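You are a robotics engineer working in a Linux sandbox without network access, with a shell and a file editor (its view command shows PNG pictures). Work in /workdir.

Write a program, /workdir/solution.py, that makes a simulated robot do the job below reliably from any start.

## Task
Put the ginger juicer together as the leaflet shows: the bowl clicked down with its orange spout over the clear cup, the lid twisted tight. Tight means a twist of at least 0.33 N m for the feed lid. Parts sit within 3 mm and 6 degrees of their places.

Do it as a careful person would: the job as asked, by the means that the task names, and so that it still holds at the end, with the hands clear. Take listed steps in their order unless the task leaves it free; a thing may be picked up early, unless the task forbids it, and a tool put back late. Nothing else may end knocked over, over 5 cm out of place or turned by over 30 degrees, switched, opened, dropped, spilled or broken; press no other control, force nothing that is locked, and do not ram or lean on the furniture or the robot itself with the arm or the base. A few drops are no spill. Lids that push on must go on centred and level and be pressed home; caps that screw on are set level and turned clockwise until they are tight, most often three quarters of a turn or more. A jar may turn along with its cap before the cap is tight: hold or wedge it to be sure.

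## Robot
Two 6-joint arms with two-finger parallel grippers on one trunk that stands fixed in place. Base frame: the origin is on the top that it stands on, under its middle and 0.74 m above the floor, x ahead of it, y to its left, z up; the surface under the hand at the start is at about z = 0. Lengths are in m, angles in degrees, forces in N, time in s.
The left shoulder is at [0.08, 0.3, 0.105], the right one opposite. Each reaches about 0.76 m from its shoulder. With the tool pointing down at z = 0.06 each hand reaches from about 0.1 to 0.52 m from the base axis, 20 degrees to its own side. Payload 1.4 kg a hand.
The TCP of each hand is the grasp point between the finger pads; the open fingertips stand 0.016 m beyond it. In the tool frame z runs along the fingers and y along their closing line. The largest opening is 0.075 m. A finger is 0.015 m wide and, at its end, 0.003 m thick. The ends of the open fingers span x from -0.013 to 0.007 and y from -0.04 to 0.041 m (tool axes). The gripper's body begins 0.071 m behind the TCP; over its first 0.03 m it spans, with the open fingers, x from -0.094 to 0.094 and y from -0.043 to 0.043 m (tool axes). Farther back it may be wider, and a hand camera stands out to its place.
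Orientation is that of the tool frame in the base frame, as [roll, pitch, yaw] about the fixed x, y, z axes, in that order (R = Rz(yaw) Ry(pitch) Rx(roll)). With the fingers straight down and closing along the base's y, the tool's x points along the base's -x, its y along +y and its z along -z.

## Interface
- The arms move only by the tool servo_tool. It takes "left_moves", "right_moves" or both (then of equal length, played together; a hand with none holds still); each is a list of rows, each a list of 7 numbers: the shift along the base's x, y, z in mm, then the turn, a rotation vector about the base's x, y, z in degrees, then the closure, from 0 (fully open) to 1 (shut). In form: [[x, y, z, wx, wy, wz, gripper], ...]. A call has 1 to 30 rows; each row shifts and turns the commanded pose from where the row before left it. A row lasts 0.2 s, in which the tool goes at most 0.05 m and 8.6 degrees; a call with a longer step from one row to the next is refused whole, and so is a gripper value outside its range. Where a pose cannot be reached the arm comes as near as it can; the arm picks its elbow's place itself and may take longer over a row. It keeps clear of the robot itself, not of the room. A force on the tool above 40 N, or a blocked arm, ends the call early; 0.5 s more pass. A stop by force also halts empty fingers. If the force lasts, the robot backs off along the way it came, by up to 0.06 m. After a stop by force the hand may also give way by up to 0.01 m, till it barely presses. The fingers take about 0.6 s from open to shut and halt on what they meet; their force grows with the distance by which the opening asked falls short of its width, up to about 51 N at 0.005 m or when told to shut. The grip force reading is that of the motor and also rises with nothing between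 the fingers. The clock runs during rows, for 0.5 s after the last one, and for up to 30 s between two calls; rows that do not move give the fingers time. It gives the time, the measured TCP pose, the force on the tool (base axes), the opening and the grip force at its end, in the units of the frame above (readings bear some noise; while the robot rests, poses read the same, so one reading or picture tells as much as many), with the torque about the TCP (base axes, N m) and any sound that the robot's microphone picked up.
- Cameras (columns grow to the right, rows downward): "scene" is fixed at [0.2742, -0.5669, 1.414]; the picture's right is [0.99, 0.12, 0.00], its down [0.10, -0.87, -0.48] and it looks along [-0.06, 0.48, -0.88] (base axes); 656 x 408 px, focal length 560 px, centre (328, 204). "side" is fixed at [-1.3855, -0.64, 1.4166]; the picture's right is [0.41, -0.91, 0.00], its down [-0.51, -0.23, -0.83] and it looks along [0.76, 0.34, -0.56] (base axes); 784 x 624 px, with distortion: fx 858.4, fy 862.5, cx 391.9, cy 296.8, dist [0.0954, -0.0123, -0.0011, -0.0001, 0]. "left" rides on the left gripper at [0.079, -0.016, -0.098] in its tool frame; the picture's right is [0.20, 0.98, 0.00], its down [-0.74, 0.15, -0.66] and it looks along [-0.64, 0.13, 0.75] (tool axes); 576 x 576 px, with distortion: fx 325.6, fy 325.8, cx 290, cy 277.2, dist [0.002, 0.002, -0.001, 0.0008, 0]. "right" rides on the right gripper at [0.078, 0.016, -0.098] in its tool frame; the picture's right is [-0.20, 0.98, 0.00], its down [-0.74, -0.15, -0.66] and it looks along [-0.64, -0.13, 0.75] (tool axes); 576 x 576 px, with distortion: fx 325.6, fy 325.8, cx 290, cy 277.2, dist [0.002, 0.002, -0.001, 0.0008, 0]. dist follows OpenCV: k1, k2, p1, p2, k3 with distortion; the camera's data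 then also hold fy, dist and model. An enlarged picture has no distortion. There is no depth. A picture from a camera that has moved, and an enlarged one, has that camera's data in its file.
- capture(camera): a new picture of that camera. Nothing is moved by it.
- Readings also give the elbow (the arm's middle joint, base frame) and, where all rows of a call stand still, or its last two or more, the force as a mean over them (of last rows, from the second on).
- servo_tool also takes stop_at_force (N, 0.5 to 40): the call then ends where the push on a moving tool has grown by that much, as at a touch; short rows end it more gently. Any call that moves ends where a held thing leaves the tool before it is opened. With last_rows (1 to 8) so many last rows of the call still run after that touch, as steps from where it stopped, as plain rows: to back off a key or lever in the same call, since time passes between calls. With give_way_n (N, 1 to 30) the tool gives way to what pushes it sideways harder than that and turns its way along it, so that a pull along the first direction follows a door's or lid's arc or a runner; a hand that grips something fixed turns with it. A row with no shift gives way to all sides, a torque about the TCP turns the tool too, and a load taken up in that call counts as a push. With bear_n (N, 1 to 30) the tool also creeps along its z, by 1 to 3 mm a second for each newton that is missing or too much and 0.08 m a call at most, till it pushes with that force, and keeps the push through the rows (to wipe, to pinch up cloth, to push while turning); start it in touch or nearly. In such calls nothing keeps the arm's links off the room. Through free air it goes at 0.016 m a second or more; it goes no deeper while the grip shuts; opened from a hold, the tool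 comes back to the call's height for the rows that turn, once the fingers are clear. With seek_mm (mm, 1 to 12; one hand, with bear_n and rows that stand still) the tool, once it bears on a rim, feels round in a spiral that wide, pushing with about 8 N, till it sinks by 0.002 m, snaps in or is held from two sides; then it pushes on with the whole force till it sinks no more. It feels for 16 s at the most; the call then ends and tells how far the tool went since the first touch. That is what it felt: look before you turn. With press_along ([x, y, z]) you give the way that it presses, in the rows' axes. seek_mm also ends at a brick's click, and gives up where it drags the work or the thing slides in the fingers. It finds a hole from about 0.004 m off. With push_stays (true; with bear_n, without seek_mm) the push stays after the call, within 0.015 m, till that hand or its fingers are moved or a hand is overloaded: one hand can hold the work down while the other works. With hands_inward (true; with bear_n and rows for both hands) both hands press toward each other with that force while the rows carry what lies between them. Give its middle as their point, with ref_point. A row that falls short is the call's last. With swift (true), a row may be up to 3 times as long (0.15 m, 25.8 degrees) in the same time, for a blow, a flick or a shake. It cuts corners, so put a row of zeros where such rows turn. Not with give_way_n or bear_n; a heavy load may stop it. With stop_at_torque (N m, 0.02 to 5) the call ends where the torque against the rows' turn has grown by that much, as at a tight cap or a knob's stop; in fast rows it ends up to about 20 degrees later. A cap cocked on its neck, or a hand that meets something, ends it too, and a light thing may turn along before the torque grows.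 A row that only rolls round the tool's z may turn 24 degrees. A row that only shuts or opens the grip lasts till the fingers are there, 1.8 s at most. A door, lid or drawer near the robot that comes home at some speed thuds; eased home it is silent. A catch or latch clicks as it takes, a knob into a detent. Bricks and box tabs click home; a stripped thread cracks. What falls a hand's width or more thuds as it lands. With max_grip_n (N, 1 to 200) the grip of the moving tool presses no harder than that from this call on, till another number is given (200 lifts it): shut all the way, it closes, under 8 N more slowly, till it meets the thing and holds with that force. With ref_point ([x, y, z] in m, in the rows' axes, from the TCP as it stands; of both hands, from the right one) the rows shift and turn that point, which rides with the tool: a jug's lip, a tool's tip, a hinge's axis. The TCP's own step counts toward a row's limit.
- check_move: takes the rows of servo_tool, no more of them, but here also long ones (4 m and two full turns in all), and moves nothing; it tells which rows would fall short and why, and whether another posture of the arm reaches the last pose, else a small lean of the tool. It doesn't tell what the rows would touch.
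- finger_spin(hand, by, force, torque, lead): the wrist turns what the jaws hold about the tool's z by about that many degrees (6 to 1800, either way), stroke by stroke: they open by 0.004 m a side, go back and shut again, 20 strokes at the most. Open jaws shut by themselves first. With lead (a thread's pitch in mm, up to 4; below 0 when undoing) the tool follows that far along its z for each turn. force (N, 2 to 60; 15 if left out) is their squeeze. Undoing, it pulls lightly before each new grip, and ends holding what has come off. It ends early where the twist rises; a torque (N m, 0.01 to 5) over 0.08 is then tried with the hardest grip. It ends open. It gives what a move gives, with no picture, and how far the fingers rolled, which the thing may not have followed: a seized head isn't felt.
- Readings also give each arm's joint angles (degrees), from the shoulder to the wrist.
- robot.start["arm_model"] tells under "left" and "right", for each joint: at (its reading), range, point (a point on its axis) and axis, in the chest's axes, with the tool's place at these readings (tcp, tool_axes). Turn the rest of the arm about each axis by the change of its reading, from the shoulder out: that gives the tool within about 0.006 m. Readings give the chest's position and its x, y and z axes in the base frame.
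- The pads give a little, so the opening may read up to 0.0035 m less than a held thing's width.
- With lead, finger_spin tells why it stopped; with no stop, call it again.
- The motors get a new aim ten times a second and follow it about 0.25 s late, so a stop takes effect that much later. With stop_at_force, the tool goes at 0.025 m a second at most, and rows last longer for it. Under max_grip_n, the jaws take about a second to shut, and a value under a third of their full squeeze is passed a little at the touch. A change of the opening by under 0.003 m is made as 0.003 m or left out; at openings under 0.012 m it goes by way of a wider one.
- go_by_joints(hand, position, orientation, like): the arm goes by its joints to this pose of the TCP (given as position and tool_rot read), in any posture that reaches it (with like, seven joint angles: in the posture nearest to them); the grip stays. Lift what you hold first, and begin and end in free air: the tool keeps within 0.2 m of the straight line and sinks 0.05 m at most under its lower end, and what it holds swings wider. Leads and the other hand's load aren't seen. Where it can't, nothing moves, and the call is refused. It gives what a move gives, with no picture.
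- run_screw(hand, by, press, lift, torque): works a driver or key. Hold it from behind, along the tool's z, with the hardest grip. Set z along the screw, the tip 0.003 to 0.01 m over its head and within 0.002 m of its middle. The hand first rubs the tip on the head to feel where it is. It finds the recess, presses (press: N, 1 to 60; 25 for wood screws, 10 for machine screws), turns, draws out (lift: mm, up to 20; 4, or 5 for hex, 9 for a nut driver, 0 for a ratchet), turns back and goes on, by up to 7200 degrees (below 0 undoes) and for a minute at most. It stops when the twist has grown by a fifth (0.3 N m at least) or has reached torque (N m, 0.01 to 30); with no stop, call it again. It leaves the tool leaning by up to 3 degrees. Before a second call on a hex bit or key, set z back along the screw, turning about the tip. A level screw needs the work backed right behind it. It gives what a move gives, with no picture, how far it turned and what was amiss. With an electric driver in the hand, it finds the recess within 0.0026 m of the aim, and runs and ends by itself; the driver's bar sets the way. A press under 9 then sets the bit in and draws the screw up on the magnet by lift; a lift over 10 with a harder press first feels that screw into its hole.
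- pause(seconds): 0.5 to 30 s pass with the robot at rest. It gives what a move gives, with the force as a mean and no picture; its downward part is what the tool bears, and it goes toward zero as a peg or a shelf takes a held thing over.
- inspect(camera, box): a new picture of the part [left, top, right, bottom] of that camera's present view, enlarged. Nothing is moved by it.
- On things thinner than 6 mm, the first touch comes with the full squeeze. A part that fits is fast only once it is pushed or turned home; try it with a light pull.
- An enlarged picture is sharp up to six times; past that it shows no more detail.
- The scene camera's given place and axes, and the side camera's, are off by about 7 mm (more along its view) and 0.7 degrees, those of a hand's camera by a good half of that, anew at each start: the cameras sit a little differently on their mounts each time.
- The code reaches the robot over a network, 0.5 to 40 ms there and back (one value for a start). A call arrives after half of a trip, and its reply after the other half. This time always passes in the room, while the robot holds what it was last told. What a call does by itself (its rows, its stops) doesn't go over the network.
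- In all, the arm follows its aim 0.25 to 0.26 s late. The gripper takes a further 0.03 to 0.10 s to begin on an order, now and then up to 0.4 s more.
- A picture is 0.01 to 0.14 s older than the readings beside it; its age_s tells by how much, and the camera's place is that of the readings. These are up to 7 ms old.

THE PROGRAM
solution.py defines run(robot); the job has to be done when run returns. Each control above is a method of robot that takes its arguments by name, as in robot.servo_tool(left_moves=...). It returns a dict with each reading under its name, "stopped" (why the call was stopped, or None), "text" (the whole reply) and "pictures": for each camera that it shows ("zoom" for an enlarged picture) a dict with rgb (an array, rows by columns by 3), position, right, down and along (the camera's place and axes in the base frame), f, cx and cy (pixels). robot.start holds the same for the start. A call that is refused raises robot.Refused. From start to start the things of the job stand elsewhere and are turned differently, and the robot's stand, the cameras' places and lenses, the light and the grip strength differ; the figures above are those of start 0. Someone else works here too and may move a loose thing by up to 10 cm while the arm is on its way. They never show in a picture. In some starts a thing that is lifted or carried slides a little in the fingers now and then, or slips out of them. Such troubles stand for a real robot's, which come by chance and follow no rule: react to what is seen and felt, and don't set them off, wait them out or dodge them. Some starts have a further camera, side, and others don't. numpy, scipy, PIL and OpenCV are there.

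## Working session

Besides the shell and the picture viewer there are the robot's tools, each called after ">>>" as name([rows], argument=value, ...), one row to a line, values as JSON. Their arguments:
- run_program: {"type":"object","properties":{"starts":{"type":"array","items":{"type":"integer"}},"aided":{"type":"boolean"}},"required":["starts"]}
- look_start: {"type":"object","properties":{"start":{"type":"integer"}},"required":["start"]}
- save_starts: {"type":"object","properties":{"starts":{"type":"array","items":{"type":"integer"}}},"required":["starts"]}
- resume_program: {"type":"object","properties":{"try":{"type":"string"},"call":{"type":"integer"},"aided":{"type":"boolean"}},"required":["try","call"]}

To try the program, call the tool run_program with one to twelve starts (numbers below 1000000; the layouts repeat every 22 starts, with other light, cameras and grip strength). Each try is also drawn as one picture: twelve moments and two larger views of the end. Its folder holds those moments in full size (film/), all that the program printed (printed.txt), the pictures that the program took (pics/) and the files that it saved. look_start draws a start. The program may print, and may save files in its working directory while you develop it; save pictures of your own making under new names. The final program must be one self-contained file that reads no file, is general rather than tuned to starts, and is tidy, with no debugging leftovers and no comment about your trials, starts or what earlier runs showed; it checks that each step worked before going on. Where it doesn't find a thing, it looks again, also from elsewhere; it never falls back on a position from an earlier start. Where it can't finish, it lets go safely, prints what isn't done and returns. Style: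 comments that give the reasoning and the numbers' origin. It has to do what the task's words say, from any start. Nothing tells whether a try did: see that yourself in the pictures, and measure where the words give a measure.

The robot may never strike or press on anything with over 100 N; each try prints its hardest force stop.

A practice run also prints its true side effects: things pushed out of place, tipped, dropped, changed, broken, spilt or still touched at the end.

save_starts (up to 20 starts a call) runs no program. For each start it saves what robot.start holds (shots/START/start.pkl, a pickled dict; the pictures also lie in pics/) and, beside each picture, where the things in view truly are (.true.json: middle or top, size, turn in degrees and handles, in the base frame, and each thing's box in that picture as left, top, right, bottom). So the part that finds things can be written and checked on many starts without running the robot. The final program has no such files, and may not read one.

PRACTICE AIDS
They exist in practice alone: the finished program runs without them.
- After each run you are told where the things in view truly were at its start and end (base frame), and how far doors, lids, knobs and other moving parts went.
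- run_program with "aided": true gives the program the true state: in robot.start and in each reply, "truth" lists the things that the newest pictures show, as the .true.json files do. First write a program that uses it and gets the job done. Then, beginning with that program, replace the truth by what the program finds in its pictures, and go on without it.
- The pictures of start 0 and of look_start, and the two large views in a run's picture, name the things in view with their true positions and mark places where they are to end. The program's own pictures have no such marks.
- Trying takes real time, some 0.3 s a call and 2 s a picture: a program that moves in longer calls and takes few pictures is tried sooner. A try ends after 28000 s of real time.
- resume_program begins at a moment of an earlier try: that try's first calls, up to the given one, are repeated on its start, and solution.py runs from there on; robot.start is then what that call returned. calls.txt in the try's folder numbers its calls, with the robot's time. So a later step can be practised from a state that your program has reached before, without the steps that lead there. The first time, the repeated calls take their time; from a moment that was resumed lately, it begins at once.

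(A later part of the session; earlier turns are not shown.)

```bash
cd /workdir/src; cat p8_job.py
```

```text
# ---------------------------------------------------------------------------------------------
# Taking and setting down
# ---------------------------------------------------------------------------------------------

# How a part may have slid between the pads: in their plane, and turning about their closing line.
SLIDES = twist(grid(np.arange(-12, 13, 3) * MM, [0], np.arange(-6, 19, 3) * MM, [0], np.arange(-24, 25, 3) * DEG, [0]))
LEAST_SUPPORT = 0.2  # with less of its outline borne out, a part is not where it is thought to be


class Handling(Cell):
    def __init__(self, robot):
        super().__init__(robot)
        self.mounted = []
        self.lost = {}  # where each part was last that has slipped from the fingers or been moved

    def settle(self):
        """A picture is up to 0.14 s older than its readings, so the arms must be at rest for it."""
        reply = self.robot.pause(seconds=0.5)
        for arm in self.arms:
            arm.read(reply)

    def face(self, arm, points, wish, room=None):
        """Brings the camera to where it sees the most of these points; wish rates the postures further."""
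        if arm.closure:
            arm.open_to(FULL_WIDTH)
        room = room or self.room(arm)
        postures = self.viewpoints(arm, points.mean(0)[None], (0.2, 0.42), (3, 75), 26)
        merit = 2 * self.in_sight(arm, postures, points).mean(1) + wish(postures)
        best = self.best_free(arm, postures, merit, room)
        eyes = arm.camera(postures[best])[:, None, None, :3, 3]
        # Lines of sight start 60 mm out from the points, clear of the thing that these lie on.
        rays = points[::4, None] + np.arange(0.06, 0.2, 0.025)[:, None] * unit(eyes - points[::4, None])
        hidden = np.array([(np.minimum(room.distance(ray, room.tubes), room.distance_to_balls(ray, *room.others)) < 0)
                           .any(1).mean() for ray in rays])
        self.go_to_first(arm, postures[best[np.argsort(2 * hidden - merit[best])]])

    def look_again(self, arm, name, near):
        """Whether the part and its neighbours still are where they were. Those that are not are lost."""
        points = carry(self.poses[name], points_on(BULK[name]))
        self.face(arm, points, lambda postures: sharpness(arm.camera(postures), points[:1])[:, 0]
                  - length(postures - near) / (200 * DEG))
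        self.views = self.pictures(arm)
        loose = {other: loose_spread(other, 4, 0.3) for other in PARTS if other not in self.mounted}
        result = fit(self.views, self.poses, loose, reach=6 * MM, camera_spread=spread(2, 0.4))
        gone = [other for other in loose if result.support[other] < LEAST_SUPPORT
                and (other == name or result.seen[other] > 0.6)]
        if name not in gone and on_table(self.poses[name]):
            self.poses[name] = standing(result.poses[name])
        self.lost.update({other: self.poses.pop(other) for other in gone})
        return not gone

    def post_observer(self, arm, part, target, tools):
        """Brings the other camera beside the target, clear of the arm's way down to these tool frames.

        Returns the point that it is to watch, or None if there is no room for it.
        """
        observer = self.other(arm)
        room = self.room(observer)
        for posture in arm.posture(tools):
            room.add(arm, posture, arm.hand())
        mouth = raised(target, part.gates[0][0] * MM)
        ring = BULK[part.name][:, 3].max() * spin(2, TURNS[::3])[:, :, 0]
        points = np.vstack([carry(mouth, ring + z * UP) for z in (-0.04, 0, 0.04)])
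        own = unit((arm.camera() - target)[:2, 3])

        def wish(postures):
            # Best is close by, a little from above, and square to the other camera's line of sight.
            way = (observer.camera(postures) - mouth)[:, :3, 3]
            return -0.5 * abs(unit(way[:, :2]) @ own) - abs(unit(way)[:, 2] - 0.35) - 2 * length(way)

        try:
            self.face(observer, points, wish, room)
        except NoWay:
            return None
        return mouth[:3, 3] + 25 * MM * UP

    def measure(self, views, name, *guesses):
        """A part's pose and its support. With two cameras, the juicer serves as the gauge.

        Against a busy background a wrong pose may fit a little better than the true one, so the fit
        from a later, less likely guess counts only if it is clearly better.
        """
        gauges = [other for other in ("base", "bowl", "cage", "lid") if other != name and other in ("base", *self.mounted)]
        options = dict(anchors=gauges) if len(views) > 1 else dict(camera_spread=spread(0, 0))
        pose, support = None, -1.0
        for guess in guesses:
            result = fit(views, {**self.poses, name: guess}, {name: loose_spread(name, 3, 2)}, **options)
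            if result.support[name] > 1.2 * support + 0.05:
                pose, support = result.poses[name], result.support[name]
        return pose, support

    def pictures(self, arm, focus=None):
        """The arm's own view and, given a point, the other camera's enlarged view of that."""
        self.settle()
        return [self.picture(arm)] + ([] if focus is None else [self.picture(self.other(arm), focus, 0.11)])

    def watch(self, arm, focus=None, trust=1.0):
        """Measures where the held part is, and so how it sits in the hand; whether it could be made out.

        With a trust under 1, a small change is put down in part to the error of the measure.
        """
        name, views, expected = arm.held, self.pictures(arm, focus), arm.load()
        if not arm.holds():
            raise Trouble(f"the {name} has slipped from the fingers")
        slid = arm.tool() @ np.vstack([np.eye(4)[None], SLIDES]) @ arm.grip
        scores = scan(views[:1], name, {name: expected}, inverse(expected) @ slid, 2 * MM)
        guesses = [expected, slid[scores.argmax()]] if scores.max() > 1.2 * scores[0] else [expected]
        pose, support = self.measure(views, name, *guesses)
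        if support > LEAST_SUPPORT:
            change = untwist(inverse(expected) @ pose)
            arm.grip = arm.grip @ twist(change * (trust if length(change[:3]) < 3 * MM else 1.0))
        return support > LEAST_SUPPORT

    def reach(self, arm, part, grip, short=0.0):
        """Brings the open fingers down round a part, or so much short of that; returns where the part is."""
        pose = self.poses[part.name]
        near = short_of(part, pose)
        arm.open_to(part.opening * MM)
        self.travel(arm, arm.over(near @ inverse(grip), headroom(part, pose, self.poses) - (near - pose)[2, 3]))
        arm.glide(arm.line(near @ inverse(grip)))
        if part.name not in self.mounted:
            # From so near, the camera gives the part's place in the hand's own terms.
            pose, support = self.measure(self.pictures(arm), part.name, pose)
            if support < LEAST_SUPPORT:
                raise Trouble(f"the {part.name} is no longer where it was")
        goal = raised(pose @ inverse(grip), short)
        # Friction alone may keep the hand 7 mm short, but less with each try; a rim keeps it 10 mm or more.
        for allowed in (3.5, 3.5, 6):
            arm.glide(arm.line(goal))
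            if (arm.tool() - goal)[:3, 3] @ pose[:3, 2] < allowed * MM:
                return pose
        raise Trouble(f"the fingers came down on the {part.name}")

    def grasp(self, arm, part, pose):
        del self.poses[part.name]
        arm.held, arm.grip, self.views = part.name, inverse(arm.tool()) @ pose, []
        arm.shut(part.force)
        if not arm.holds():
            raise Trouble(f"the fingers missed the {part.name}: they are {arm.width / MM:.0f} mm apart")

    def release(self, arm):
        """Takes the strain off the joints first, or the hand would spring aside with the part."""
        self.poses[arm.held] = arm.load()
        arm.glide([arm.q], learn=False)
        name, arm.held = arm.held, None
        arm.open_to(PARTS[name].opening * MM)

    def withdraw(self, arm):
        """Rises straight up until the hand is clear, or as far as the joints allow."""
        postures = arm.line(arm.tool(arm.over(arm.tool(), 0.16)), step=5 * MM)
        gaps = self.room(arm).clearance(np.vstack([arm.q, postures]), arm.hand())
        count = np.minimum(gaps, TRAVEL_MARGIN + 2 * MM).argmax()
        if count:
            arm.glide(postures[:count], learn=False)

    def take(self, arm, part, grip):
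        """Picks a part up. False if it, or a neighbour, turned out to be elsewhere."""
        lift = headroom(part, self.poses[part.name], self.poses)
        if not self.look_again(arm, part.name, arm.over(self.poses[part.name] @ inverse(grip), lift)):
            return False
        self.grasp(arm, part, self.reach(arm, part, grip))
        arm.glide(arm.line(arm.tool(arm.over(arm.tool(), lift))))
        self.watch(arm)
        return True

    def rate_place(self, arm, part, place):
        """How freely the held part can be set down at a place, turned by each of TURNS."""
        return rate_grips(arm, self.other(arm), part, place, turned(arm.grip, -TURNS), self.poses)

    def bring(self, arm, part, target, any_way_round):
        """Carries the held part over the target; returns that, turned as suits the arm where this is free."""
        merit = within(self.rate_place(arm, part, target), part.swing)
        best = (2 * merit + within(merit, 1)).argmax() if any_way_round else 0
        if merit[best] < -0.1:
            raise NoWay(f"the {part.name} cannot be set down as it lies in the hand")
        target = turned(target, TURNS[best])
        self.travel(arm, arm.over(target @ inverse(arm.grip), headroom(part, target, self.poses)))
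        return target

    def put_down(self, arm, part, place, any_way_round=True):
        place = self.bring(arm, part, place, any_way_round)
        self.watch(arm)
        arm.carry_to(raised(place, 15 * MM))
        # Far from the base the table's height is known to 2 mm; the soft joints take up the rest.
        arm.carry_to(raised(place, -1 * MM), learn=False)
        self.release(arm)
        self.poses[part.name] = standing(self.poses[part.name])
        self.withdraw(arm)
```

```bash
cd /workdir/src; cat p9_job.py
```

```text
# ---------------------------------------------------------------------------------------------
# The job
# ---------------------------------------------------------------------------------------------

def offset(pose, target):
    """How far a pose is off the target: across its axis, in height, and in lean."""
    way = (pose - target)[:3, 3]
    return length(way[:2]), way[2], lean(pose)


LID_TRAVEL = 3.5 * MM  # down its thread, from loose to tight


class Job(Handling):
    def __init__(self, robot):
        super().__init__(robot)
        self.twisted, self.free_run = 0.0, []  # how far the lid has been turned; the moments read while it ran free

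    def pass_gate(self, arm, part, target, focus, gate, play):
        """Lines the held part up at this height over its place, then lowers it into what lies beneath."""
        depth = max(gate - 9.5 * MM, part.drop * MM)
        # The joints' friction is learnt over the first stages, so the last one ends within a millimetre.
        stages = [stage for stage in (32, 14, 6.5) if gate + (stage + 2) * MM < offset(arm.load(), target)[1]] + [0]
        for attempt in range(8):
            for stage in stages:
                arm.carry_to(raised(target, gate + stage * MM))
                seen = stage in (14, 0) and self.watch(arm, focus, trust=0.6 if attempt else 1.0)
            stages = (12, 6, 0)
            across, _, tilt = offset(arm.load(), target)
            if seen and across < play * (1 + 0.15 * attempt) and tilt < 2 * DEG:
                if depth < gate:
                    arm.carry_to(raised(target, depth), learn=False)
                print('GATE', part.name, attempt, round((offset(arm.load(), target)[1] - depth) / MM, 1)) #DEV
                if offset(arm.load(), target)[1] < depth + 3.5 * MM:
                    return
        raise Trouble(f"the {part.name} does not go in")

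    def meet_hexagon(self, arm, target):
        """Sets the auger on the shaft's hexagon; returns the target turned to match.

        The auger rests 21 mm over its place until it is within 12 degrees of the hexagon's turn.
        """
        for angle in np.array([0, 7, 14, 21, 28, -7, -14, -21, -28]) * DEG:
            arm.carry_to(raised(turned(target, angle), 21 * MM), push=4, learn=False)
            if offset(arm.load(), target)[1] < 17.5 * MM:
                break
        else:
            raise Trouble("the auger does not find the shaft's hexagon")
        print('HEX', angle / DEG, offset(arm.load(), target)[1] / MM) #DEV
        # To get to the middle of that play: lightly held, so that the fingers slip, on to its end, then back by half.
        way = -1 if angle > 0 else 1
        arm.carry_to(raised(turned(target, angle), 6 * MM), learn=False)
        arm.shut(12)
        arm.carry_to(raised(turned(target, angle + way * 28 * DEG), 4 * MM), learn=False)
        print('HEX end', arm.moment, arm.width / MM); JOB.robot.capture(camera=self.other(arm).name); print(true_rel('auger')) #DEV
        return turned(target, angle + way * 15 * DEG)

    def sits(self, arm, part, target, focus):
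        """Whether the part that has been let go lies in its place."""
        pose, support = self.measure(self.pictures(arm, focus), part.name, target, self.poses[part.name])
        # Its top is what shows best. A part that is held up by a rim lies 4 mm or more too high.
        top = frame(p=height_of(part.name) * UP)
        across, height, tilt = offset(pose @ top, target @ top)
        turn = abs(wrap(heading(pose) - heading(target))) * (part.name == "bowl")
        print('SITS', part.name, across / MM, height / MM, tilt / DEG, support) #DEV
        good = (support > LEAST_SUPPORT and across < 4.5 * MM and abs(height) < 3.5 * MM
                and tilt < part.slant * DEG and turn < 5 * DEG)
        self.poses[part.name] = target if good or part.name in self.mounted else pose
        return good

    def set_in(self, arm, part):
        """Takes the held part to its place and lets it go there; whether it has come to sit."""
        target = self.bring(arm, part, place_of(part.name, self.poses["base"]), part.name != "bowl")
        heights = np.array([0, 0.5]) * headroom(part, target, self.poses)
        focus = self.post_observer(arm, part, target, raised(target, heights) @ inverse(arm.grip))
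        self.watch(arm)
        for gate, play in part.gates:
            self.pass_gate(arm, part, target, focus, gate * MM, play * MM)
        if part.name == "auger":
            target = self.meet_hexagon(arm, target)
        if part.drop < part.gates[-1][0]:
            arm.carry_to(raised(target, part.drop * MM), learn=False)
        self.release(arm)
        self.withdraw(arm)
        return self.sits(arm, part, target, focus)

    def mount(self, part):
        """Takes a part to its place, or one stage nearer; whether it is there."""
        self.get_ready()
        if part.name in self.mounted:
            return True
        arm, grip, stopover = plan(self.arms, part, self.poses)
        print('PLAN', part.name, arm.name, round(180 - lean(grip) / DEG), None if stopover is None else stopover[:2, 3]) #DEV
        if self.take(arm, part, grip):
            if stopover is not None:
                self.put_down(arm, part, stopover, part.name != "bowl")
            elif self.set_in(arm, part):
                self.mounted.append(part.name)
        return part.name in self.mounted

    def click_bowl(self):
        """Pushes the bowl down until its catch is heard. That takes about 20 N, or 30 N as commanded."""
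        def clicked():
            return any("snap" in arm.heard for arm in self.arms)

        self.get_ready()
        if not clicked():
            arm, grip = best_grip(self.arms, BOWL_FLOOR, rate_both(self.arms, BOWL_FLOOR, self.poses["bowl"], self.poses))
            tool = self.reach(arm, BOWL_FLOOR, grip, short=5 * MM) @ inverse(grip)
            for push in (15, 24, 32, 40, 48):
                arm.glide(arm.line(tool), push=push, learn=False)
                print('PUSH', push, arm.force, arm.heard) #DEV
                if clicked():
                    break
            arm.glide(arm.line(raised(tool, 10 * MM)), learn=False)
        return clicked()

    def stroke(self, arm):
        """Turns the held lid clockwise by up to 80 degrees; whether its stop was felt.

        The lid runs free for 60 degrees. Over the next 30 its twist grows to about 0.35 N m, and
        there it stops hard. The joints' friction shows in the reading, so the free run is the zero.
        """
        held, angle, stiff = arm.load(), 0.0, 0.0
        while angle < 78 * DEG:
            # At the stop, each degree adds 0.3 N m.
            step = (8 if self.twisted < 40 * DEG else 4 if stiff == 0 and self.twisted < 76 * DEG else 1.5) * DEG
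            angle, self.twisted = angle + step, self.twisted + step
            # The hand follows the lid down its thread.
            arm.carry_to(raised(turned(held, -angle), (arm.load() - held)[2, 3]), push=3, learn=False)
            moment = arm.moment[2] + np.cross((arm.tool() - held)[:3, 3], arm.force)[2]
            if self.twisted < 42 * DEG:
                self.free_run.append(moment)
            twisting = moment - min(np.median(self.free_run), 0.25)  # friction alone stays under 0.25 N m
            stiff = stiff + step if twisting > 0.3 else 0.0
            print(f'TWIST {self.twisted / DEG:.0f} read {wrap(heading(held) - heading(arm.load())) / DEG:.0f} z {(arm.load() - held)[2, 3] / MM:.1f} M {moment:.2f} {twisting:.2f}', arm.force) #DEV
            # Weak fingers slip at the stop before they reach 0.65 N m.
            if twisting > 0.65 or (stiff > 30 * DEG and twisting > 0.4):
                return True
        return False

    def tighten_lid(self):
        """Turns the lid, stroke by stroke, up to its stop; whether it is tight and level."""
        lid = PARTS["lid"]
        if not self.mount(lid):
            return False
        # A stroke of 80 degrees is 4 columns to either side of its middle.
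        arm, grip = best_grip(self.arms, lid, within(rate_both(self.arms, lid, self.poses["lid"], self.poses), 4))
        grip = turned(grip, -40 * DEG)
        start = self.reach(arm, lid, grip)
        for _ in range(4):
            self.grasp(arm, lid, start)
            stopped = self.stroke(arm)
            if stopped and self.twisted < 45 * DEG:
                # So early a stop means that it is cocked: it is turned back, to be set on anew.
                arm.carry_to(start, learn=False)
                self.release(arm)
                self.mounted.remove("lid")
                self.twisted, self.free_run = 0.0, []
                raise Trouble("the lid jams")
            self.release(arm)
            if stopped:
                self.withdraw(arm)
                tight = raised(place_of("lid", self.poses["base"]), -LID_TRAVEL)
                return self.sits(arm, lid, tight, self.post_observer(arm, lid, tight, arm.tool()[None]))
            back = np.linspace(wrap(heading(self.poses["lid"]) - heading(start)), 0, 20)
            arm.glide(arm.posture(turned(start, back[1:]) @ inverse(grip)))
        return False

    def clear_hands(self):
        """Gets both hands empty and out of the way, whatever has gone before."""
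        for arm in self.arms:
            name = arm.held
            if name in self.mounted:
                self.release(arm)
            elif name and not arm.holds():
                self.release(arm)
                self.lost[name] = self.poses.pop(name)
            self.withdraw(arm)
        for arm in self.arms:
            if arm.held:
                with suppress(NoWay):
                    self.park(self.other(arm))
                part = PARTS[arm.held]
                places = free_places(part.name, self.poses)
                self.put_down(arm, part, max(places, key=lambda place: self.rate_place(arm, part, place).max()))
        self.park_both()
        return True

    def get_ready(self):
        """Clears the hands and finds whatever is not known."""
        self.clear_hands()
        # Bold things come first, since what is found cannot be mistaken for a later one.
        for name in ("leaflet", "lid", "cage", "strainer", "pulp cup", "bowl", "pusher", "auger", "juice cup"):
            if name in self.lost:
                self.seek(name, around(self.lost[name][:3, 3], 0.14), fallen=True)
                del self.lost[name]
            elif name not in self.poses:
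                self.seek(name, LEAFLET_AREA if name == "leaflet" else TABLE)
        self.park_both()

    def steps(self):
        yield "find the juicer's base", self.survey
        for part in PARTS.values():
            yield f"set the {part.name} in its place", partial(self.mount, part)
            if part.name == "bowl":
                yield "click the bowl down", self.click_bowl
            if part.name == "lid":
                yield "twist the lid tight", self.tighten_lid

    def carry_out(self, text, step):
        """Repeats a step until it reports that it has worked; whether it did."""
        for _ in range(8):
            try:
                if step():
                    return True
            except (Trouble, self.robot.Refused) as trouble:
                print(f"Trying to {text}: {trouble}.")
        return False


def run(robot):
    job = Job(robot)
    steps = list(job.steps())
    while steps and job.carry_out(*steps[0]):
        steps.pop(0)
    if not job.carry_out("take the hands clear", job.clear_hands):
        steps.append(("take the hands clear", None))
    print("Not done: " + "; ".join(text for text, _ in steps) + "." if steps else "The juicer is put together.")
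```

```bash
cd /workdir/src; cat p6_plan.py p3_vision.py
```

```text
# ---------------------------------------------------------------------------------------------
# Choosing an arm and a grip
# ---------------------------------------------------------------------------------------------

# The wrist cannot point the fingers straight down above z = 0.15, so nearly all grips are tilted.
TILTS = np.arange(0, 71, 5) * DEG
TURNS = np.arange(0, 360, 10) * DEG
FINGERTIP = np.array([FINGER[0, 2], 0, FINGER[0, 0]])  # the corner that is lowest in a tilted grip


def grips_for(part):
    """The part's frame in the tool's, for each tilt and side (rows) and each way round (columns).

    From one column to the next the hand goes clockwise round the part.
    """
    tilt, side = grid(TILTS, (-1, 1) if part.wall else (0,)).T
    R = tool_axes(0, tilt)
    # The pads' middle lies 2 mm beyond the fingertip's corner.
    tools = frame(R, np.c_[-2 + 0 * side, side * part.wall, part.tips + 0 * side] * MM - R @ FINGERTIP)
    return turned(inverse(tools)[:, None], TURNS)


def apart_from(name, poses):
    return {other: T for other, T in poses.items() if other != name}


def headroom(part, pose, poses):
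    """How far the hand has to rise from this pose, with the part or without, to be clear of all under it."""
    under = [T[2, 3] + height_of(name) for name, T in on_axis(pose, apart_from(part.name, poses)).items()]
    loaded = max([DECK, *under]) - lowest(part.name, pose) + SLIDE_MARGIN
    return max(loaded, height_of(part.name) - part.tips * MM) + TRAVEL_MARGIN + 3 * MM


def short_of(part, pose):
    """The pose, so far along its own axis that fingers placed for it are 12 mm short of the part."""
    return pose @ frame(p=(height_of(part.name) - (part.tips - 12) * MM) * UP)


def rate_grips(arm, other, part, pose, grips, poses):
    """From 0 to 1: how freely the arm can come to the part at this pose and lift it. Below 0 it cannot."""
    poses = {**poses, part.name: pose}
    stages = np.vstack([[short_of(part, pose)], raised(pose, np.array([0, 0.4, 1]) * headroom(part, pose, poses))])
    postures = arm.posture(stages @ inverse(grips).reshape(-1, 1, 4, 4))
    merit = np.minimum(joint_room(postures) / (20 * DEG) - 0.1, 1.0)
    # On the table the first part of the way up will do at a pinch; from there a free way is sought.
    least = np.array([-1, -1, -1, 0.2 if lowest(part.name, pose) < 5 * MM else -1])
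    hand = hand_balls(arm.side, part.opening * MM)
    # By their design the fingertips fit between the part and what it sits in.
    apart = {thing: T for thing, T in poses.items() if thing not in on_axis(pose, poses)}
    for things, balls in ((apart, hand), (poses, hand[hand[:, 2] < -20 * MM])):
        good = np.flatnonzero(np.maximum(merit, least).min(1) > 0)
        gaps = Room(arm, other, things).clearance(postures[good].reshape(-1, 6), balls).reshape(-1, len(stages))
        merit[good] = np.minimum(merit[good], (gaps - 5 * MM) / (15 * MM))
    return np.maximum(merit, least).min(1).reshape(grips.shape[:-2])


def rate_both(arms, part, pose, poses):
    """The merits of all grips at a pose: by arm, row and column."""
    return np.array([rate_grips(arm, other, part, pose, grips_for(part), poses) for arm, other in (arms, arms[::-1])])


def within(merit, columns):
    """The least merit over that many columns to either side."""
    return np.min([np.roll(merit, k, -1) for k in range(-columns, columns + 1)], axis=0)


def carrying(part, taking, setting):
    """The merits of the grips for a carry, from those at its two ends."""
    if part.name != "bowl":  # all the others may end any way round
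        setting = setting.max(-1, keepdims=True)
    # Of equally free grips the one is best that is least tilted and has the most to spare at both ends.
    merit = np.minimum(taking, setting)
    return merit + (merit > 0) * merit * (0.2 * (taking + setting) + 0.3 * np.cos(np.pi - lean(grips_for(part))))


def best_grip(arms, part, merit):
    k, row, column = np.unravel_index(merit.argmax(), merit.shape)
    return arms[k], grips_for(part)[row, column]


def free_places(name, poses):
    """Spots on the table near the juicer where a part could stand with room for the fingers, the roomiest first."""
    places = grid(np.arange(0.12, 0.46, 0.02), poses["base"][1, 3] + np.arange(-0.34, 0.35, 0.02), [0])
    gaps = room_for(name, places, apart_from(name, poses))
    kept = []
    while not kept or gaps.max() > (50 if name == "bowl" else 20) * MM:  # the bowl's spouts stand out by 42 mm
        kept.append(places[gaps.argmax()])
        gaps[length(places - kept[-1]) < 0.06] = 0
    return frame(p=kept)


def plan(arms, part, poses):
    """The arm, the grip and the stopover (or None) for getting a part to its place.

    Where no grip serves both ends, the part is set down on the way and taken anew.
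    """
    taking = rate_both(arms, part, poses[part.name], poses)
    setting = rate_both(arms, part, place_of(part.name, poses["base"]), poses)
    setting = within(setting, part.swing)
    best, stopover = carrying(part, taking, setting), None
    needed = best.max() + 0.2  # a stopover has to be worth its while
    for place in free_places(part.name, poses) if best.max() < 0.3 else ():
        between = rate_both(arms, part, place, poses)
        for k in range(len(TURNS) if part.name == "bowl" else 1):
            first = carrying(part, taking, np.roll(between, k, -1))
            merit = min(first.max(), carrying(part, np.roll(between, k, -1), setting).max())
            if merit > needed:
                best, stopover, needed = first, turned(place, TURNS[k]), merit
        if needed > 0.8:
            break
    if best.max() <= 0:
        raise NoWay(f"no grip is free for the {part.name}")
    return *best_grip(arms, part, best), stopover


# ---------------------------------------------------------------------------------------------
# Seeing: outlines laid over edges. Edges, unlike colours, stand glare and colour casts.
# ---------------------------------------------------------------------------------------------

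def sample(image, pixels):
    """The image's values at any array of (column, row), interpolated."""
    flat = pixels.reshape(-1, 2).astype(np.float32)
    # OpenCV wants the points as a picture of limited size.
    padded = np.vstack([flat, np.zeros((1024 - len(flat) % 1024, 2), np.float32)]).reshape(-1, 1024, 2)
    values = cv2.remap(image, padded, None, cv2.INTER_LINEAR, borderMode=cv2.BORDER_REPLICATE)
    return values.reshape(padded.size // 2, -1)[:len(flat)].reshape(pixels.shape[:-1] + image.shape[2:])


def edge_normals(points, tangents):
    """The direction across an edge in the picture; both arguments in the camera's frame."""
    along = unit(tangents[..., :2] * points[..., 2:] - points[..., :2] * tangents[..., 2:])
    return along[..., ::-1] * [1, -1]


class View:
    """A hand camera's picture with the arm and the posture that it was taken in."""

    def __init__(self, picture, arm):
        self.arm, self.q = arm, arm.q.copy()
        self.image = cv2.GaussianBlur(picture["rgb"].astype(np.float32), (0, 0), 0.8)
        self.focal = np.array([picture["f"], picture.get("fy", picture["f"])])
        self.centre = np.array([picture["cx"], picture["cy"]]) - 0.5  # pixels are counted from their middles
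        self.distortion = picture.get("dist", np.zeros(5))
        self.free = np.ones(self.image.shape[:2], np.uint8)
        self.fields = {}

    @property
    def camera(self):
        return self.arm.camera(self.q)

    def project(self, points):
        """Pixels of points given in the camera's frame."""
        x, y = np.moveaxis(points[..., :2] / np.maximum(points[..., 2:], 1 * MM), -1, 0)
        k1, k2, p1, p2 = self.distortion[:4]
        x, y = np.clip(x, -2, 2), np.clip(y, -2, 2)  # the lens model holds only near the picture
        r2 = x * x + y * y
        gain = 1 + r2 * (k1 + k2 * r2) + 2 * (p1 * y + p2 * x)
        return np.stack([x * gain + p2 * r2, y * gain + p1 * r2], -1) * self.focal + self.centre

    def blank_out(self, width, balls):
        """Marks what the camera's own gripper and the given balls cover."""
        to_camera = inverse(self.arm.mount)
        pieces = [finger[k:k + 2].reshape(-1, 3) for finger in finger_corners(width) for k in range(len(FINGER) - 1)]
        pieces.append(grid([-93, 8], [-65, 65], [-58, -110]) * MM)
        for piece in pieces:
            hull = cv2.convexHull(self.project(carry(to_camera, piece)).astype(np.int32))
            cv2.fillConvexPoly(self.free, hull, 0)
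        centres = carry(inverse(self.camera), balls[:, :3])
        for centre, pixel, radius in zip(centres, self.project(centres), balls[:, 3] + 8 * MM):
            if centre[2] > 0.45 * length(centre):
                cv2.circle(self.free, pixel.astype(int).tolist(), int(self.focal[0] * radius / centre[2]), 0, -1)
        rim = 2 * int(self.focal[0] * 0.012) + 1  # 1.5 mm at the fingertips
        self.free = cv2.erode(self.free, np.ones((rim, rim), np.uint8))
        self.free[:4] = self.free[-4:] = self.free[:, :4] = self.free[:, -4:] = 0

    def leaving_out(self, poses):
        """The same picture with these things blanked out, so that their edges mislead no search."""
        view = copy(self)
        view.free = self.free.copy()
        for name in poses.keys() & BULK.keys():
            for tube in BULK[name] + np.array([0, 0, 0, 6, -3, 5]) * MM:  # grown by the cameras' errors
                points = carry(inverse(self.camera) @ poses[name], points_on([tube]))
                if (points[:, 2] > 20 * MM).all():
                    cv2.fillConvexPoly(view.free, cv2.convexHull(self.project(points).astype(np.int32)), 0)
        return view

    def shows(self, pixels):
        column, row = np.moveaxis(np.clip(pixels, 0, np.array(self.free.shape[::-1]) - 1).astype(int), -1, 0)
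        return self.free[row, column] > 0

    def colours(self, points):
        """The colours at those of the points that the picture shows, over its mean colour (against a cast)."""
        pixels = self.project(carry(inverse(self.camera), points))
        return sample(self.image, pixels[self.shows(pixels)]) / self.image.mean((0, 1))

    def agreement(self, points, tangents, blur):
        """From -1 to 1: how well edges within `blur` pixels run along the given ones."""
        level = max(0, round(2 * np.log2(blur)))
        if level not in self.fields:
            gx, gy = (cv2.Sobel(self.image, cv2.CV_32F, k, 1 - k, scale=1 / 8) for k in (1, 0))
            xx, xy, yy = (gx * gx).sum(2), (gx * gy).sum(2), (gy * gy).sum(2)
            # The doubled angle makes light-dark and dark-light alike. Slopes over 3 grey levels a
            # pixel, which is above the grain, all count the same, so that clear parts show too.
            field = np.dstack([xx - yy, 2 * xy]) / (xx + yy + 3.0 ** 2)[..., None]
            # Kept as bytes, since some twenty views with eight levels each are in use at a time.
            self.fields[level] = (127.5 + 127 * cv2.GaussianBlur(field, (0, 0), 2 ** (level / 2))).astype(np.uint8)
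        pixels = self.project(points)
        nx, ny = np.moveaxis(edge_normals(points, tangents), -1, 0)
        field = sample(self.fields[level], pixels) / 127 - 1
        return field[..., 0] * (nx * nx - ny * ny) + field[..., 1] * 2 * nx * ny, self.shows(pixels)

    def nearest_edges(self, pixels, normals, tints, scale):
        """For each pixel the way to the best edge along its outward normal, and a weight from 0 to 1."""
        steps = np.arange(-np.ceil(2.5 * scale) - 2, np.ceil(2.5 * scale) + 2.5)
        beside = np.array([-1.5, 0, 1.5])[:, None] * (normals[:, ::-1] * [-1, 1])[:, None, None]
        strip = sample(self.image, pixels[:, None, None] + steps[:, None, None] * normals[:, None, None] + beside)
        change = (strip[:, 2:].mean(2) - strip[:, :-2].mean(2)) / 2
        slope = length(change)
        before, here, after = slope[:, :-2], slope[:, 1:-1], slope[:, 2:]
        sideways = length(strip[:, 2:-2, 2] - strip[:, 2:-2, 0]) / 3
        peak = (here > before) & (here >= after) & (sideways < here / 2)
        offset = steps[2:-2] + peak * (before - after) / np.minimum(2 * (before - 2 * here + after), -1e-6)
        # A solid body's silhouette is a strong edge at which its tint drops; this tells apart the
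        # many close edges of rims. Other edges only have to stand above the grain.
        needed = np.where(tints.any(1), 7.0, 3.0)[:, None]
        weight = peak * here ** 2 / (here ** 2 + needed ** 2) * np.exp(-(offset / scale) ** 2 / 2)
        weight[(change[:, 1:-1] * tints[:, None]).sum(2) > 0] *= 0.1
        return (offset * weight ** 2).sum(1) / ((weight ** 2).sum(1) + 1e-9), weight.max(1)


def outline(name, poses, camera, step):
    """Those edges of a thing that nothing in poses hides, in its own frame.

    Gives points, tangents (turned so that edge_normals points out of the body), tints and worth.
    A crease within a solid body may show or not, as the light falls, and so is worth less.
    """
    eye = camera[:3, 3]
    local_eye = carry(inverse(poses[name]), eye[None])[0]
    edges = [body.edges(local_eye, step) for body in SHAPES[name]]
    points, tangents, normals, silhouette = map(np.concatenate, zip(*edges))
    tints = np.repeat([body.tint for body in SHAPES[name]], [len(edge[0]) for edge in edges], axis=0)
    worth = np.where(silhouette | ~tints.any(1), 1.0, 0.3)
    tangents[(np.cross(tangents, points - local_eye) * normals).sum(1) < 0] *= -1
    off_surface = carry(poses[name], points + 0.4 * MM * normals)
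    seen = (off_surface - eye) @ camera[:3, 2] > 30 * MM
    for other, pose in poses.items():
        # A cup's flank that shows within 4 mm of the motor's own, stronger edge would be mistaken for that.
        probes = carry(poses[name], points + 4 * MM * normals) if other == "base" and "cup" in name else off_surface
        local = carry(inverse(pose), np.vstack([probes, eye]))
        for body in SHAPES[other]:
            seen[seen] = ~body.hides(local[:-1][seen], local[-1])
    return points[seen], tangents[seen], (tints * silhouette[:, None])[seen], worth[seen]


def scan(views, name, poses, moves, blur):
    """Scores the thing's pose in poses after each of the moves (frames, in its own axes).

    blur (m) is how far an edge may be off and still count. The score is the mean agreement of
    the edges in view, pulled toward 0 where less than one whole outline is seen.
    """
    total, seen = np.zeros(len(moves)), np.zeros(len(moves))
    for view in views:
        camera = view.camera
        to_camera = inverse(camera) @ poses[name]
        middle = carry(to_camera, np.array([[0, 0, 40 * MM]]))[0]
        if middle[2] < 0.3 * length(middle):
            continue
        points, tangents, _, worth = outline(name, poses, camera, 10 * MM)
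        if len(points) == 0:
            continue
        T = to_camera @ moves
        value, shown = view.agreement(carry(T, points), tangents @ np.swapaxes(T[:, :3, :3], 1, 2),
                                      blur * view.focal[0] / middle[2])
        total += (value * shown) @ worth / worth.sum()
        seen += shown @ worth / worth.sum()
    return total / (seen + 0.3)


@dataclass
class Fit:
    poses: dict        # of all things, the fitted ones updated
    support: dict      # for each thing, the share of its edges in view that the pictures bear out
    seen: dict         # for each thing, how many whole outlines the pictures show
    information: dict  # for each fitted thing, the inverse covariance of its twist


def fit(views, poses, loose, anchors=(), reach=4 * MM, camera_spread=spread(1.0, 0.2)):
    """Moves the things in loose (name: standard deviations in its axes) onto the pictures' edges.

    The anchors stay put and only tell the cameras' own small errors; those of the arm model are
    about 1 mm and 0.2 degrees. Each round matches edges and takes a Gauss-Newton step, while the
    matching distance shrinks from reach to about a pixel.
    """
    stations = list({(view.arm.name, *view.q): view.camera for view in views}.items())
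    slot = {key: 6 * k for k, key in enumerate([*loose, *dict(stations)])}
    prior = np.concatenate([*loose.values()] + [camera_spread] * len(stations)) ** -2.0
    state, now = np.zeros(len(prior)), dict(poses)
    for distance in np.r_[np.geomspace(reach, 0.4 * MM, 8), 0.4 * MM]:
        H, g = np.diag(prior), -prior * state
        hits, counts, seen = ({name: 0.0 for name in [*loose, *anchors]} for _ in range(3))
        for view in views:
            k = slot[(view.arm.name, *view.q)]
            camera = view.camera @ twist(state[k:k + 6])
            for name in hits:
                T = inverse(camera) @ now[name]
                edges = outline(name, now, camera, max(2.5 * MM, 4 * length(T[:3, 3]) / view.focal[0]))
                shown = view.shows(view.project(carry(T, edges[0])))
                if shown.sum() < 8:
                    continue
                own, tangents, tints, worth = (column[shown] for column in edges)
                points = carry(T, own)
                pixels, normals = view.project(points), edge_normals(points, tangents @ T[:3, :3].T)
                per_metre = view.focal[0] / np.median(points[:, 2])
                offset, weight = view.nearest_edges(pixels, normals, tints, np.hypot(0.6, distance * per_metre))
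                weight *= worth
                hits[name], counts[name] = hits[name] + weight.sum(), counts[name] + worth.sum()
                seen[name] += shown.mean()
                # How the edge moves across itself when its point moves, in pixels a metre.
                pull = np.c_[normals, -(normals * points[:, :2]).sum(1) / points[:, 2]] * view.focal[0] / points[:, 2:]
                J = np.zeros((len(points), len(state)))
                J[:, k:k + 6] = -np.c_[pull, np.cross(points, pull)]
                if name in loose:
                    pull = pull @ T[:3, :3]
                    J[:, slot[name]:slot[name] + 6] = np.c_[pull, np.cross(own, pull)]
                # Neighbouring points err together: by about half a pixel and 0.3 mm, six at a time.
                weight = weight / (6 * (0.5 ** 2 + (0.3 * MM * per_metre) ** 2))
                H += J.T @ (J * weight[:, None])
                g += J.T @ (weight * offset)
        state += np.linalg.solve(H, g)
        now.update({name: poses[name] @ twist(state[slot[name]:slot[name] + 6]) for name in loose})
    covariance = np.linalg.inv(H)
    return Fit(now, {name: hits[name] / max(counts[name], 1) for name in hits}, seen,
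               {name: np.linalg.inv(covariance[slot[name]:, slot[name]:][:6, :6]) for name in loose})


# The fingers' edges as the hand camera sees them: x, distance out from the pad, z (tool frame).
FINGER_OUTLINE = np.array([(-36, 0.6, -21.5), (-6, -0.7, 13), (8, -0.7, 15.5), (7.7, 1.9, 13.5),
                           (8, 6.4, -12.5), (7.8, 21.5, -48), (4.7, 24.7, -54)]) * MM


def find_mount(views, width):
    """Where the camera truly sits on its gripper, told by the fingers in its own pictures."""
    sides = np.diff(FINGER_OUTLINE, axis=0)
    points = np.vstack([FINGER_OUTLINE[:-1] + u * sides for u in np.arange(0.05, 1, 0.1)]) + [0, width / 2, 0]
    tangents = np.tile(sides, (10, 1))
    points, tangents = np.vstack([points, points * [1, -1, 1]]), np.vstack([tangents, tangents * [1, -1, 1]])
    mount = camera_mount(views[0].arm.side)
    for step, across, along in ((1.5 * MM, 6, 13), (0.4 * MM, 3, 5)):
        mounts = mount @ frame(p=step * grid(*(np.arange(-n, n + 1) for n in (across, across, along))))
        score = sum(view.agreement(carry(inverse(mounts), points), tangents @ mount[:3, :3], 1.5)[0].mean(1)
                    for view in views)
        mount = mounts[score.argmax()]
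    return mount
```

```bash
cd /workdir/src; cat p2_shapes.py; cat t25.py t24.py t23.py
```

```text
# ---------------------------------------------------------------------------------------------
# The things' shapes, measured in enlarged pictures from many sides
# ---------------------------------------------------------------------------------------------

# A tint weighs red, green and blue so that a body comes out higher than what lies behind it.
DARK, PALE, RUDDY, CLEAR = (-1, -1, -1), (1, 0, 0), (1, -1, 0), (0, 0, 0)


class Lathed:
    """A body of revolution about the z of frame `at`.

    profile: corners (radius, z), counter-clockwise, so that the outside is met going up.
    quiet:   corners that make no edge in a picture.
    rough:   sides whose silhouette is not the profile's.
    gap:     half the width of a cut right through the body along x.
    """

    def __init__(self, profile, tint, at=np.eye(4), quiet=(), rough=(), gap=0):
        self.profile = np.array(profile, float) * MM
        self.tint, self.at, self.quiet, self.rough, self.gap = tint, at, quiet, rough, gap * MM
        self.sides = np.roll(self.profile, -1, 0) - self.profile
        self.normals = unit(self.sides[:, ::-1] * [1, -1])

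    def edges(self, eye, step):
        """Points on the rims and flanks seen from eye: place, tangent, normal, whether on the silhouette."""
        eye = carry(inverse(self.at), eye[None])[0]
        eye_radius, eye_angle = max(length(eye[:2]), 1e-6), np.arctan2(eye[1], eye[0])
        rows = [np.zeros((0, 9))]  # radius, z, angle; tangent (out, up, around); normal (out, up); silhouette
        for i, (corner, side, normal) in enumerate(zip(self.profile, self.sides, self.normals)):
            if corner[0] > 0 and i not in self.quiet:
                count = max(8, int(2 * np.pi * corner[0] / step))
                rim = np.tile(np.r_[corner, 0, 0, 0, 1, unit(normal + self.normals[i - 1]), 0], (count, 1))
                rim[:, 2] = (np.arange(count) + 0.37 * i) * 2 * np.pi / count
                to_eye = np.c_[eye_radius * np.cos(rim[:, 2] - eye_angle), np.full(count, eye[2])] - corner
                rim[:, 8] = (to_eye @ normal > 0) != (to_eye @ self.normals[i - 1] > 0)
                rows.append(rim)
            if normal[0] > 0.2 and i not in self.rough:
                # The silhouette lies where the line of sight is square to the normal.
                cos = (normal @ corner - normal[1] * eye[2]) / (normal[0] * eye_radius)
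                count = round(length(side) / step)
                for sign in (-1, 1) if abs(cos) < 0.98 and count else ():
                    line = np.tile(np.r_[corner, eye_angle + sign * np.arccos(cos), unit(side), 0, normal, 1],
                                   (count, 1))
                    line[:, :2] += np.outer((np.arange(count) + 0.5) / count, side)
                    rows.append(line)
        rows = np.vstack(rows)
        rows = rows[abs(rows[:, 0] * np.sin(rows[:, 2])) >= self.gap]
        r, z, angle, out, up, around, n_out, n_up, silhouette = rows.T
        c, s, R = np.cos(angle), np.sin(angle), self.at[:3, :3].T
        return (carry(self.at, np.c_[r * c, r * s, z]),
                np.c_[out * c - around * s, out * s + around * c, up] @ R,
                np.c_[n_out * c, n_out * s, n_up] @ R, silhouette > 0)

    def hides(self, points, eye):
        """Whether the line from each point to the eye crosses one of the profile's cones."""
        if self.tint == CLEAR:
            return np.zeros(len(points), bool)
        local = carry(inverse(self.at), np.vstack([points, eye]))
        (x, y, z), (dx, dy, dz) = local[:-1].T[..., None], (local[-1] - local[:-1]).T[..., None]
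        (r0, z0), (dr, rise) = self.profile.T, self.sides.T
        rise = np.where(rise == 0, 2e-5, rise)  # a flat ring is taken as a very flat cone
        e, f = r0 + dr / rise * (z - z0), dr / rise * dz
        a, b, c = dx * dx + dy * dy - f * f, x * dx + y * dy - e * f, x * x + y * y - e * e
        with np.errstate(invalid="ignore", divide="ignore"):
            t = (-b + np.multiply.outer([-1, 1], np.sqrt(b * b - a * c))) / a
        u = (z + t * dz - z0) / rise
        return ((t > 0) & (t < 1) & (u >= 0) & (u <= 1)).any((0, 2))


class Slab:
    """A flat thing with a clockwise outline in the xy plane of frame `at`; it hides nothing."""

    def __init__(self, outline, thickness, tint, at=np.eye(4)):
        self.corners, self.thickness = np.array(outline, float) * MM, thickness * MM
        self.tint, self.at = tint, at

    def edges(self, eye, step):
        eye = carry(inverse(self.at), eye[None])[0]
        rows = []
        for start, end in zip(self.corners, np.roll(self.corners, -1, 0)):
            along = unit(end - start)
            normal = np.array([-along[1], along[0]])
            # The silhouette is the lower edge on the near side and the upper edge on the far side.
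            z, up = (0.3 * MM, -1) if (eye[:2] - start) @ normal > 0 else (self.thickness - 0.4 * MM, 1)
            count = max(1, round(length(end - start) / step))
            rows += [[*(start + u * (end - start)), z, *along, 0, *normal, up]
                     for u in (np.arange(count) + 0.5) / count]
        rows, R = np.array(rows), self.at[:3, :3].T
        return carry(self.at, rows[:, :3]), rows[:, 3:6] @ R, unit(rows[:, 6:]) @ R, np.ones(len(rows), bool)

    def hides(self, points, eye):
        return np.zeros(len(points), bool)


def tube(inner, outer, low, high, tint, **options):
    return Lathed([(outer, low), (outer, high), (inner, high), (inner, low)], tint, **options)


def spout(sign, tint):
    return Lathed([(0, 58), (7.3, 58), (7.3, 100), (0, 100)], tint, quiet=(1, 2),
                  at=frame(spin(1, sign * np.pi / 2), (0, 0, 10 * MM)))


RING_OFFSET = 108 * MM  # from the base's axis to each cup's ring; the orange one lies toward +x
CUP = [(0, 0), (25.8, 0), (28.5, 80), (25.8, 80), (23.5, 2), (0, 2)]
PLATE_QUARTER = np.array([(48, 76), (56, 74.5), (125, 50), (135, 45), (142, 37), (146, 24)])
PLATE_HALF = np.vstack([PLATE_QUARTER, PLATE_QUARTER[::-1] * [1, -1]])
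MOTOR = Lathed([(0, 12), (68.2, 12), (64.8, 115), (0, 115)], PALE, quiet=(2,))
BOWL = [tube(55, 58, 5, 66, CLEAR, quiet=(0, 3)),
        Lathed([(9.5, 0), (58, 0), (58, 5), (34.5, 5), (34.5, 11), (31.5, 11), (31.5, 5), (9.5, 5)],
               DARK, quiet=(0, 3, 6))]
SPOUTS = [spout(1, RUDDY), spout(-1, DARK)]
LEAFLET_WIDTH, LEAFLET_SLOPE, LEAFLET_LEAN = 424, 302, 28.3 * DEG

# Every shape stands on z = 0 about its own z axis. The bowl's orange spout points along +x.
SHAPES = {
    "motor": [MOTOR, tube(59.5, 64.7, 115, 127.5, DARK)],
    "base": [MOTOR, tube(59.5, 64.7, 115, 127.5, DARK, gap=14),
             Slab(np.vstack([PLATE_HALF, -PLATE_HALF]), 12, DARK),
             tube(28, 31.5, 12, 16, CLEAR, quiet=(0, 3), at=frame(p=(RING_OFFSET, 0, 0))),
             tube(28, 31.5, 12, 16, CLEAR, quiet=(0, 3), at=frame(p=(-RING_OFFSET, 0, 0)))],
    "juice cup": [Lathed(CUP, CLEAR)],
    "pulp cup": [Lathed(CUP, DARK, quiet=(4,))],
    "round of the bowl": BOWL,
    "spouts": SPOUTS,
    "bowl": BOWL + SPOUTS,
    "cage": [tube(48.9, 53.8, 0, 8, RUDDY), tube(48.9, 53.8, 60, 70, RUDDY)],
    "strainer": [Lathed([(9, 0), (30, 0), (30, 10), (45.5, 62), (47, 62), (47, 80), (43, 80), (43, 62),
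                         (27, 10), (27, 3), (9, 3)], DARK, quiet=(0, 3, 9))],
    "auger": [Lathed([(0, 0), (23, 0), (30.4, 54), (26, 61), (9, 63), (9, 82), (0, 82)], RUDDY, rough=(1,))],
    "lid": [Lathed([(59.5, 0), (62.5, 0), (62.5, 36.5), (24.2, 46.5), (24.2, 100), (21.2, 100),
                    (21.2, 43), (59.5, 33)], PALE, quiet=(0, 7))],
    "pusher": [Lathed([(0, 0), (19, 0), (19, 55), (24, 55), (24, 61), (13, 61), (14.4, 80.4), (12, 83),
                       (0, 83)], DARK, quiet=(2,))],
    # The printed face rises from the leaflet's y axis and leans back toward +x.
    "leaflet": [Slab(grid([0, LEAFLET_SLOPE], [-LEAFLET_WIDTH / 2, LEAFLET_WIDTH / 2])[[0, 1, 3, 2]], 0.7, PALE,
                     at=frame(spin(1, LEAFLET_LEAN - np.pi / 2)))],
}

# For keeping clear, each thing is a set of tubes along its z: x, y, inner and outer radius, z from, z to.
BULK = {name: np.array(tubes, float) * MM for name, tubes in {
    "base": [(0, 0, 0, 68, 0, 115), (0, 0, 59, 66, 115, 128), (0, 0, 0, 8, 115, 151),
             (-100, 0, 0, 55, 0, 16), (100, 0, 0, 55, 0, 16), (-35, 0, 0, 76, 0, 12), (35, 0, 0, 76, 0, 12)],
    "juice cup": [(0, 0, 25, 28.5, 0, 80)],
    "pulp cup": [(0, 0, 25, 28.5, 0, 80)],
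    "bowl": [(0, 0, 55, 58, 0, 66), (0, 0, 0, 58, 0, 11)]
            + [(x, 0, 0, 10, 0, 18) for x in (-100, -84, -68, 68, 84, 100)],
    "cage": [(0, 0, 49, 54, 0, 70)],
    "strainer": [(0, 0, 43, 47, 62, 80), (0, 0, 0, 45, 0, 55)],
    "auger": [(0, 0, 0, 33, 0, 57), (0, 0, 0, 26, 57, 62), (0, 0, 0, 9, 62, 82)],
    "lid": [(0, 0, 0, 62.5, 0, 40), (0, 0, 0, 45, 40, 46), (0, 0, 0, 24.2, 46, 100)],
    "pusher": [(0, 0, 0, 19, 0, 55), (0, 0, 0, 24, 55, 61), (0, 0, 0, 14.4, 61, 83)],
}.items()}


def height_of(name):
    return BULK[name][:, 5].max()


def points_on(tubes):
    """Points on the outside of some tubes."""
    points = []
    for x, y, _, radius, low, high in tubes:
        angle, z = grid(np.linspace(0, 2 * np.pi, 3 + int(radius / (6 * MM)), endpoint=False),
                        np.linspace(low, high, 1 + int(np.ceil((high - low) / (40 * MM))))).T
        points.append(np.c_[x + radius * np.cos(angle), y + radius * np.sin(angle), z])
    return np.vstack(points)


def lowest(name, pose):
    return carry(pose, points_on(BULK[name]))[:, 2].min()


@dataclass
class Part:
    """How a loose part is held and where it belongs; lengths in mm, forces in N."""
    name: str
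    wall: float     # radius of the wall that is pinched; 0 where the fingers span the part
    tips: float     # height on the part down to which the fingertips reach
    opening: float  # of the fingers as they come and go
    width: float    # what the opening reads with the part held
    force: float    # of the grip
    weight: float
    seat: tuple     # x and z of its place in the base's frame
    gates: tuple    # heights over its place, just short of a tight spot, each with how well it is lined up there
    drop: float     # the height over its place at which it is let go
    slant: float    # the most that it may seem to lean when in its place, in degrees
    swing: int = 0  # by how many times 10 degrees it may have to be turned either way to go in


# In the leaflet's order. The cage and the strainer stand only 9 and 10 mm proud of what surrounds
# them, so the fingers may reach no deeper. The lid's seat is the start of its thread. The strainer
# and the lid are let go just over their last tight spot: free, they centre themselves from 2.5 mm off.
# A part that rests on a rim leans by 3 degrees, a cup by 4.4; the auger's flights blur its lean.
PARTS = {part.name: part for part in (
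    Part("juice cup", 0, 52, 75, 54.5, 18, 0.3, (108, 12), ((7.5, 1.5),), 0.5, 3.2),
    Part("pulp cup", 0, 52, 75, 54.5, 18, 0.3, (-108, 12), ((7.5, 1.5),), 0.5, 3.2),
    Part("bowl", 56.5, 42, 32, 3.5, 50, 1.2, (0, 115), ((39.5, 2.2), (16, 1.5)), 2.5, 2.2),
    Part("cage", 51.3, 59.5, 30, 3.5, 50, 0.3, (0, 120), ((64.5, 1.3),), 3, 2.2),
    Part("strainer", 45, 68.5, 30, 3.5, 50, 0.6, (0, 120), ((34.5, 2.0), (10, 2.0)), 10, 2.2),
    Part("auger", 0, 65, 44, 17, 50, 2.0, (0, 124), ((30.5, 2.0),), 1, 6, swing=3),
    Part("lid", 0, 70, 75, 47.5, 50, 1.0, (0, 175), ((7, 1.3),), 7, 2.2),
    Part("pusher", 0, 63.5, 56, 27, 40, 0.5, (0, 216.5), ((58.5, 2.0),), 1.5, 3.2))}
# The bowl clicks only under a push through its middle: with the fingertips on its floor, astride the shaft.
BOWL_FLOOR = replace(PARTS["bowl"], wall=0, tips=5, opening=36)


def place_of(name, base):
    x, z = PARTS[name].seat
    return base @ frame(p=(x * MM, 0, z * MM))
from t22 import *
def foreign(view,points):
    """0..1 unlike the mat, and shown"""
    cam=inverse(view.camera); hue=lambda px:(lambda c:c/c.sum(-1,keepdims=True))(sample(view.image,px)+1)
    floor=view.project(carry(cam,grid(np.arange(.1,.5,.02),np.arange(-.4,.5,.02),[0])))
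    mat=np.median(hue(floor[view.shows(floor)]),0)
    px=view.project(carry(cam,points)); return np.clip(length(hue(px)-mat)/.025,0,1)**2, view.shows(px)
ims=[]
for f in sys.argv[1:]:
    D=unpack(f); name=D['name']; m=true_pose(D,name); known=D['poses']; views=[v.leaving_out(known) for v in D['views']]
    xs=np.arange(.6,0,-.004); ys=m[1]+np.arange(.3,-.3,-.004); P=grid(xs,ys,[.025])
    r=np.array([foreign(v,P) for v in views]); h=(r[:,0]*r[:,1]).sum(0)/(r[:,1].sum(0)+.5); h*=room_at(P+[0,0,.01],known)>.01
    im=cv2.resize((h.reshape(len(xs),-1)*255).astype(np.uint8),(375,375)); im=cv2.cvtColor(im,cv2.COLOR_GRAY2BGR)
    cv2.circle(im,(187,int((.6-m[0])/.6*375)),4,(0,0,255),-1); cv2.putText(im,f'{name} {len(views)}',(5,20),0,.6,(0,255,0)); ims.append(im)
sheet(ims,4)
from t22 import *
D=unpack(sys.argv[1]); name=D['name']; m=true_pose(D,name); mid=np.array([[0,0,height_of(name)/2]]); views=D['views']; known=D['poses']
blanked=[v.leaving_out(known) for v in views]
print(m,D['area'])
for c in candidates(blanked,name,around(m,.05),3,on_its_side(name))+candidates(blanked,name,D['area'],8,on_its_side(name)):
    r=fit(blanked,{**known,name:c},{name:spread(10,(8,8,0))},camera_spread=spread(1.5,.3))
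    print('off %.0f score %.3f sup %.2f seen %.1f off %.0f lean %.0f'%(length(carry(c,mid)[0]-m)/MM,scan(blanked,name,{name:c},np.eye(4)[None],3*MM)[0],r.support[name],r.seen[name],length(carry(r.poses[name],mid)[0]-m)/MM,lean(r.poses[name])/DEG))
c=candidates(blanked,name,around(m,.05),1,on_its_side(name))[0]
sheet([draw(v,{**known,name:c},[name]) for v in blanked[:6]],3,size=500)
from t22 import *
import solution as S
for f in sys.argv[1:]:
    D=unpack(f); name=D['name']; m=true_pose(D,name); mid=np.array([[0,0,height_of(name)/2]]); rows=[]
    def myfit(views,poses,loose,*a,**k):
        r=fit(views,poses,loose,*a,**k); n=list(loose)[0]
        rows.append((r.support[n],r.seen[n],length(carry(poses[n],mid)[0]-m)/MM,length(carry(r.poses[n],mid)[0]-m)/MM,lean(poses[n])/DEG,lean(r.poses[n])/DEG,lowest(name,r.poses[n])/MM)); return r
    S.fit=myfit; t=time.time(); p=S.find(D['views'],name,D['poses'],D['area'],True)
    print(f[8:],name,len(D['views']),'views',f'{time.time()-t:.0f}s','true tilt',D['truth'][name][1]['tilt'],'->',None if p is None else f'{length(carry(p,mid)[0]-m)/MM:.0f}mm lean {lean(p)/DEG:.0f}')
    for r in sorted(rows,reverse=True)[:4]+[r for r in sorted(rows,reverse=True)[4:] if r[3]<20]: print('    sup %.2f seen %.1f guess off %.0f fit off %.0f lean %.0f -> %.0f low %.0f'%r)
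```

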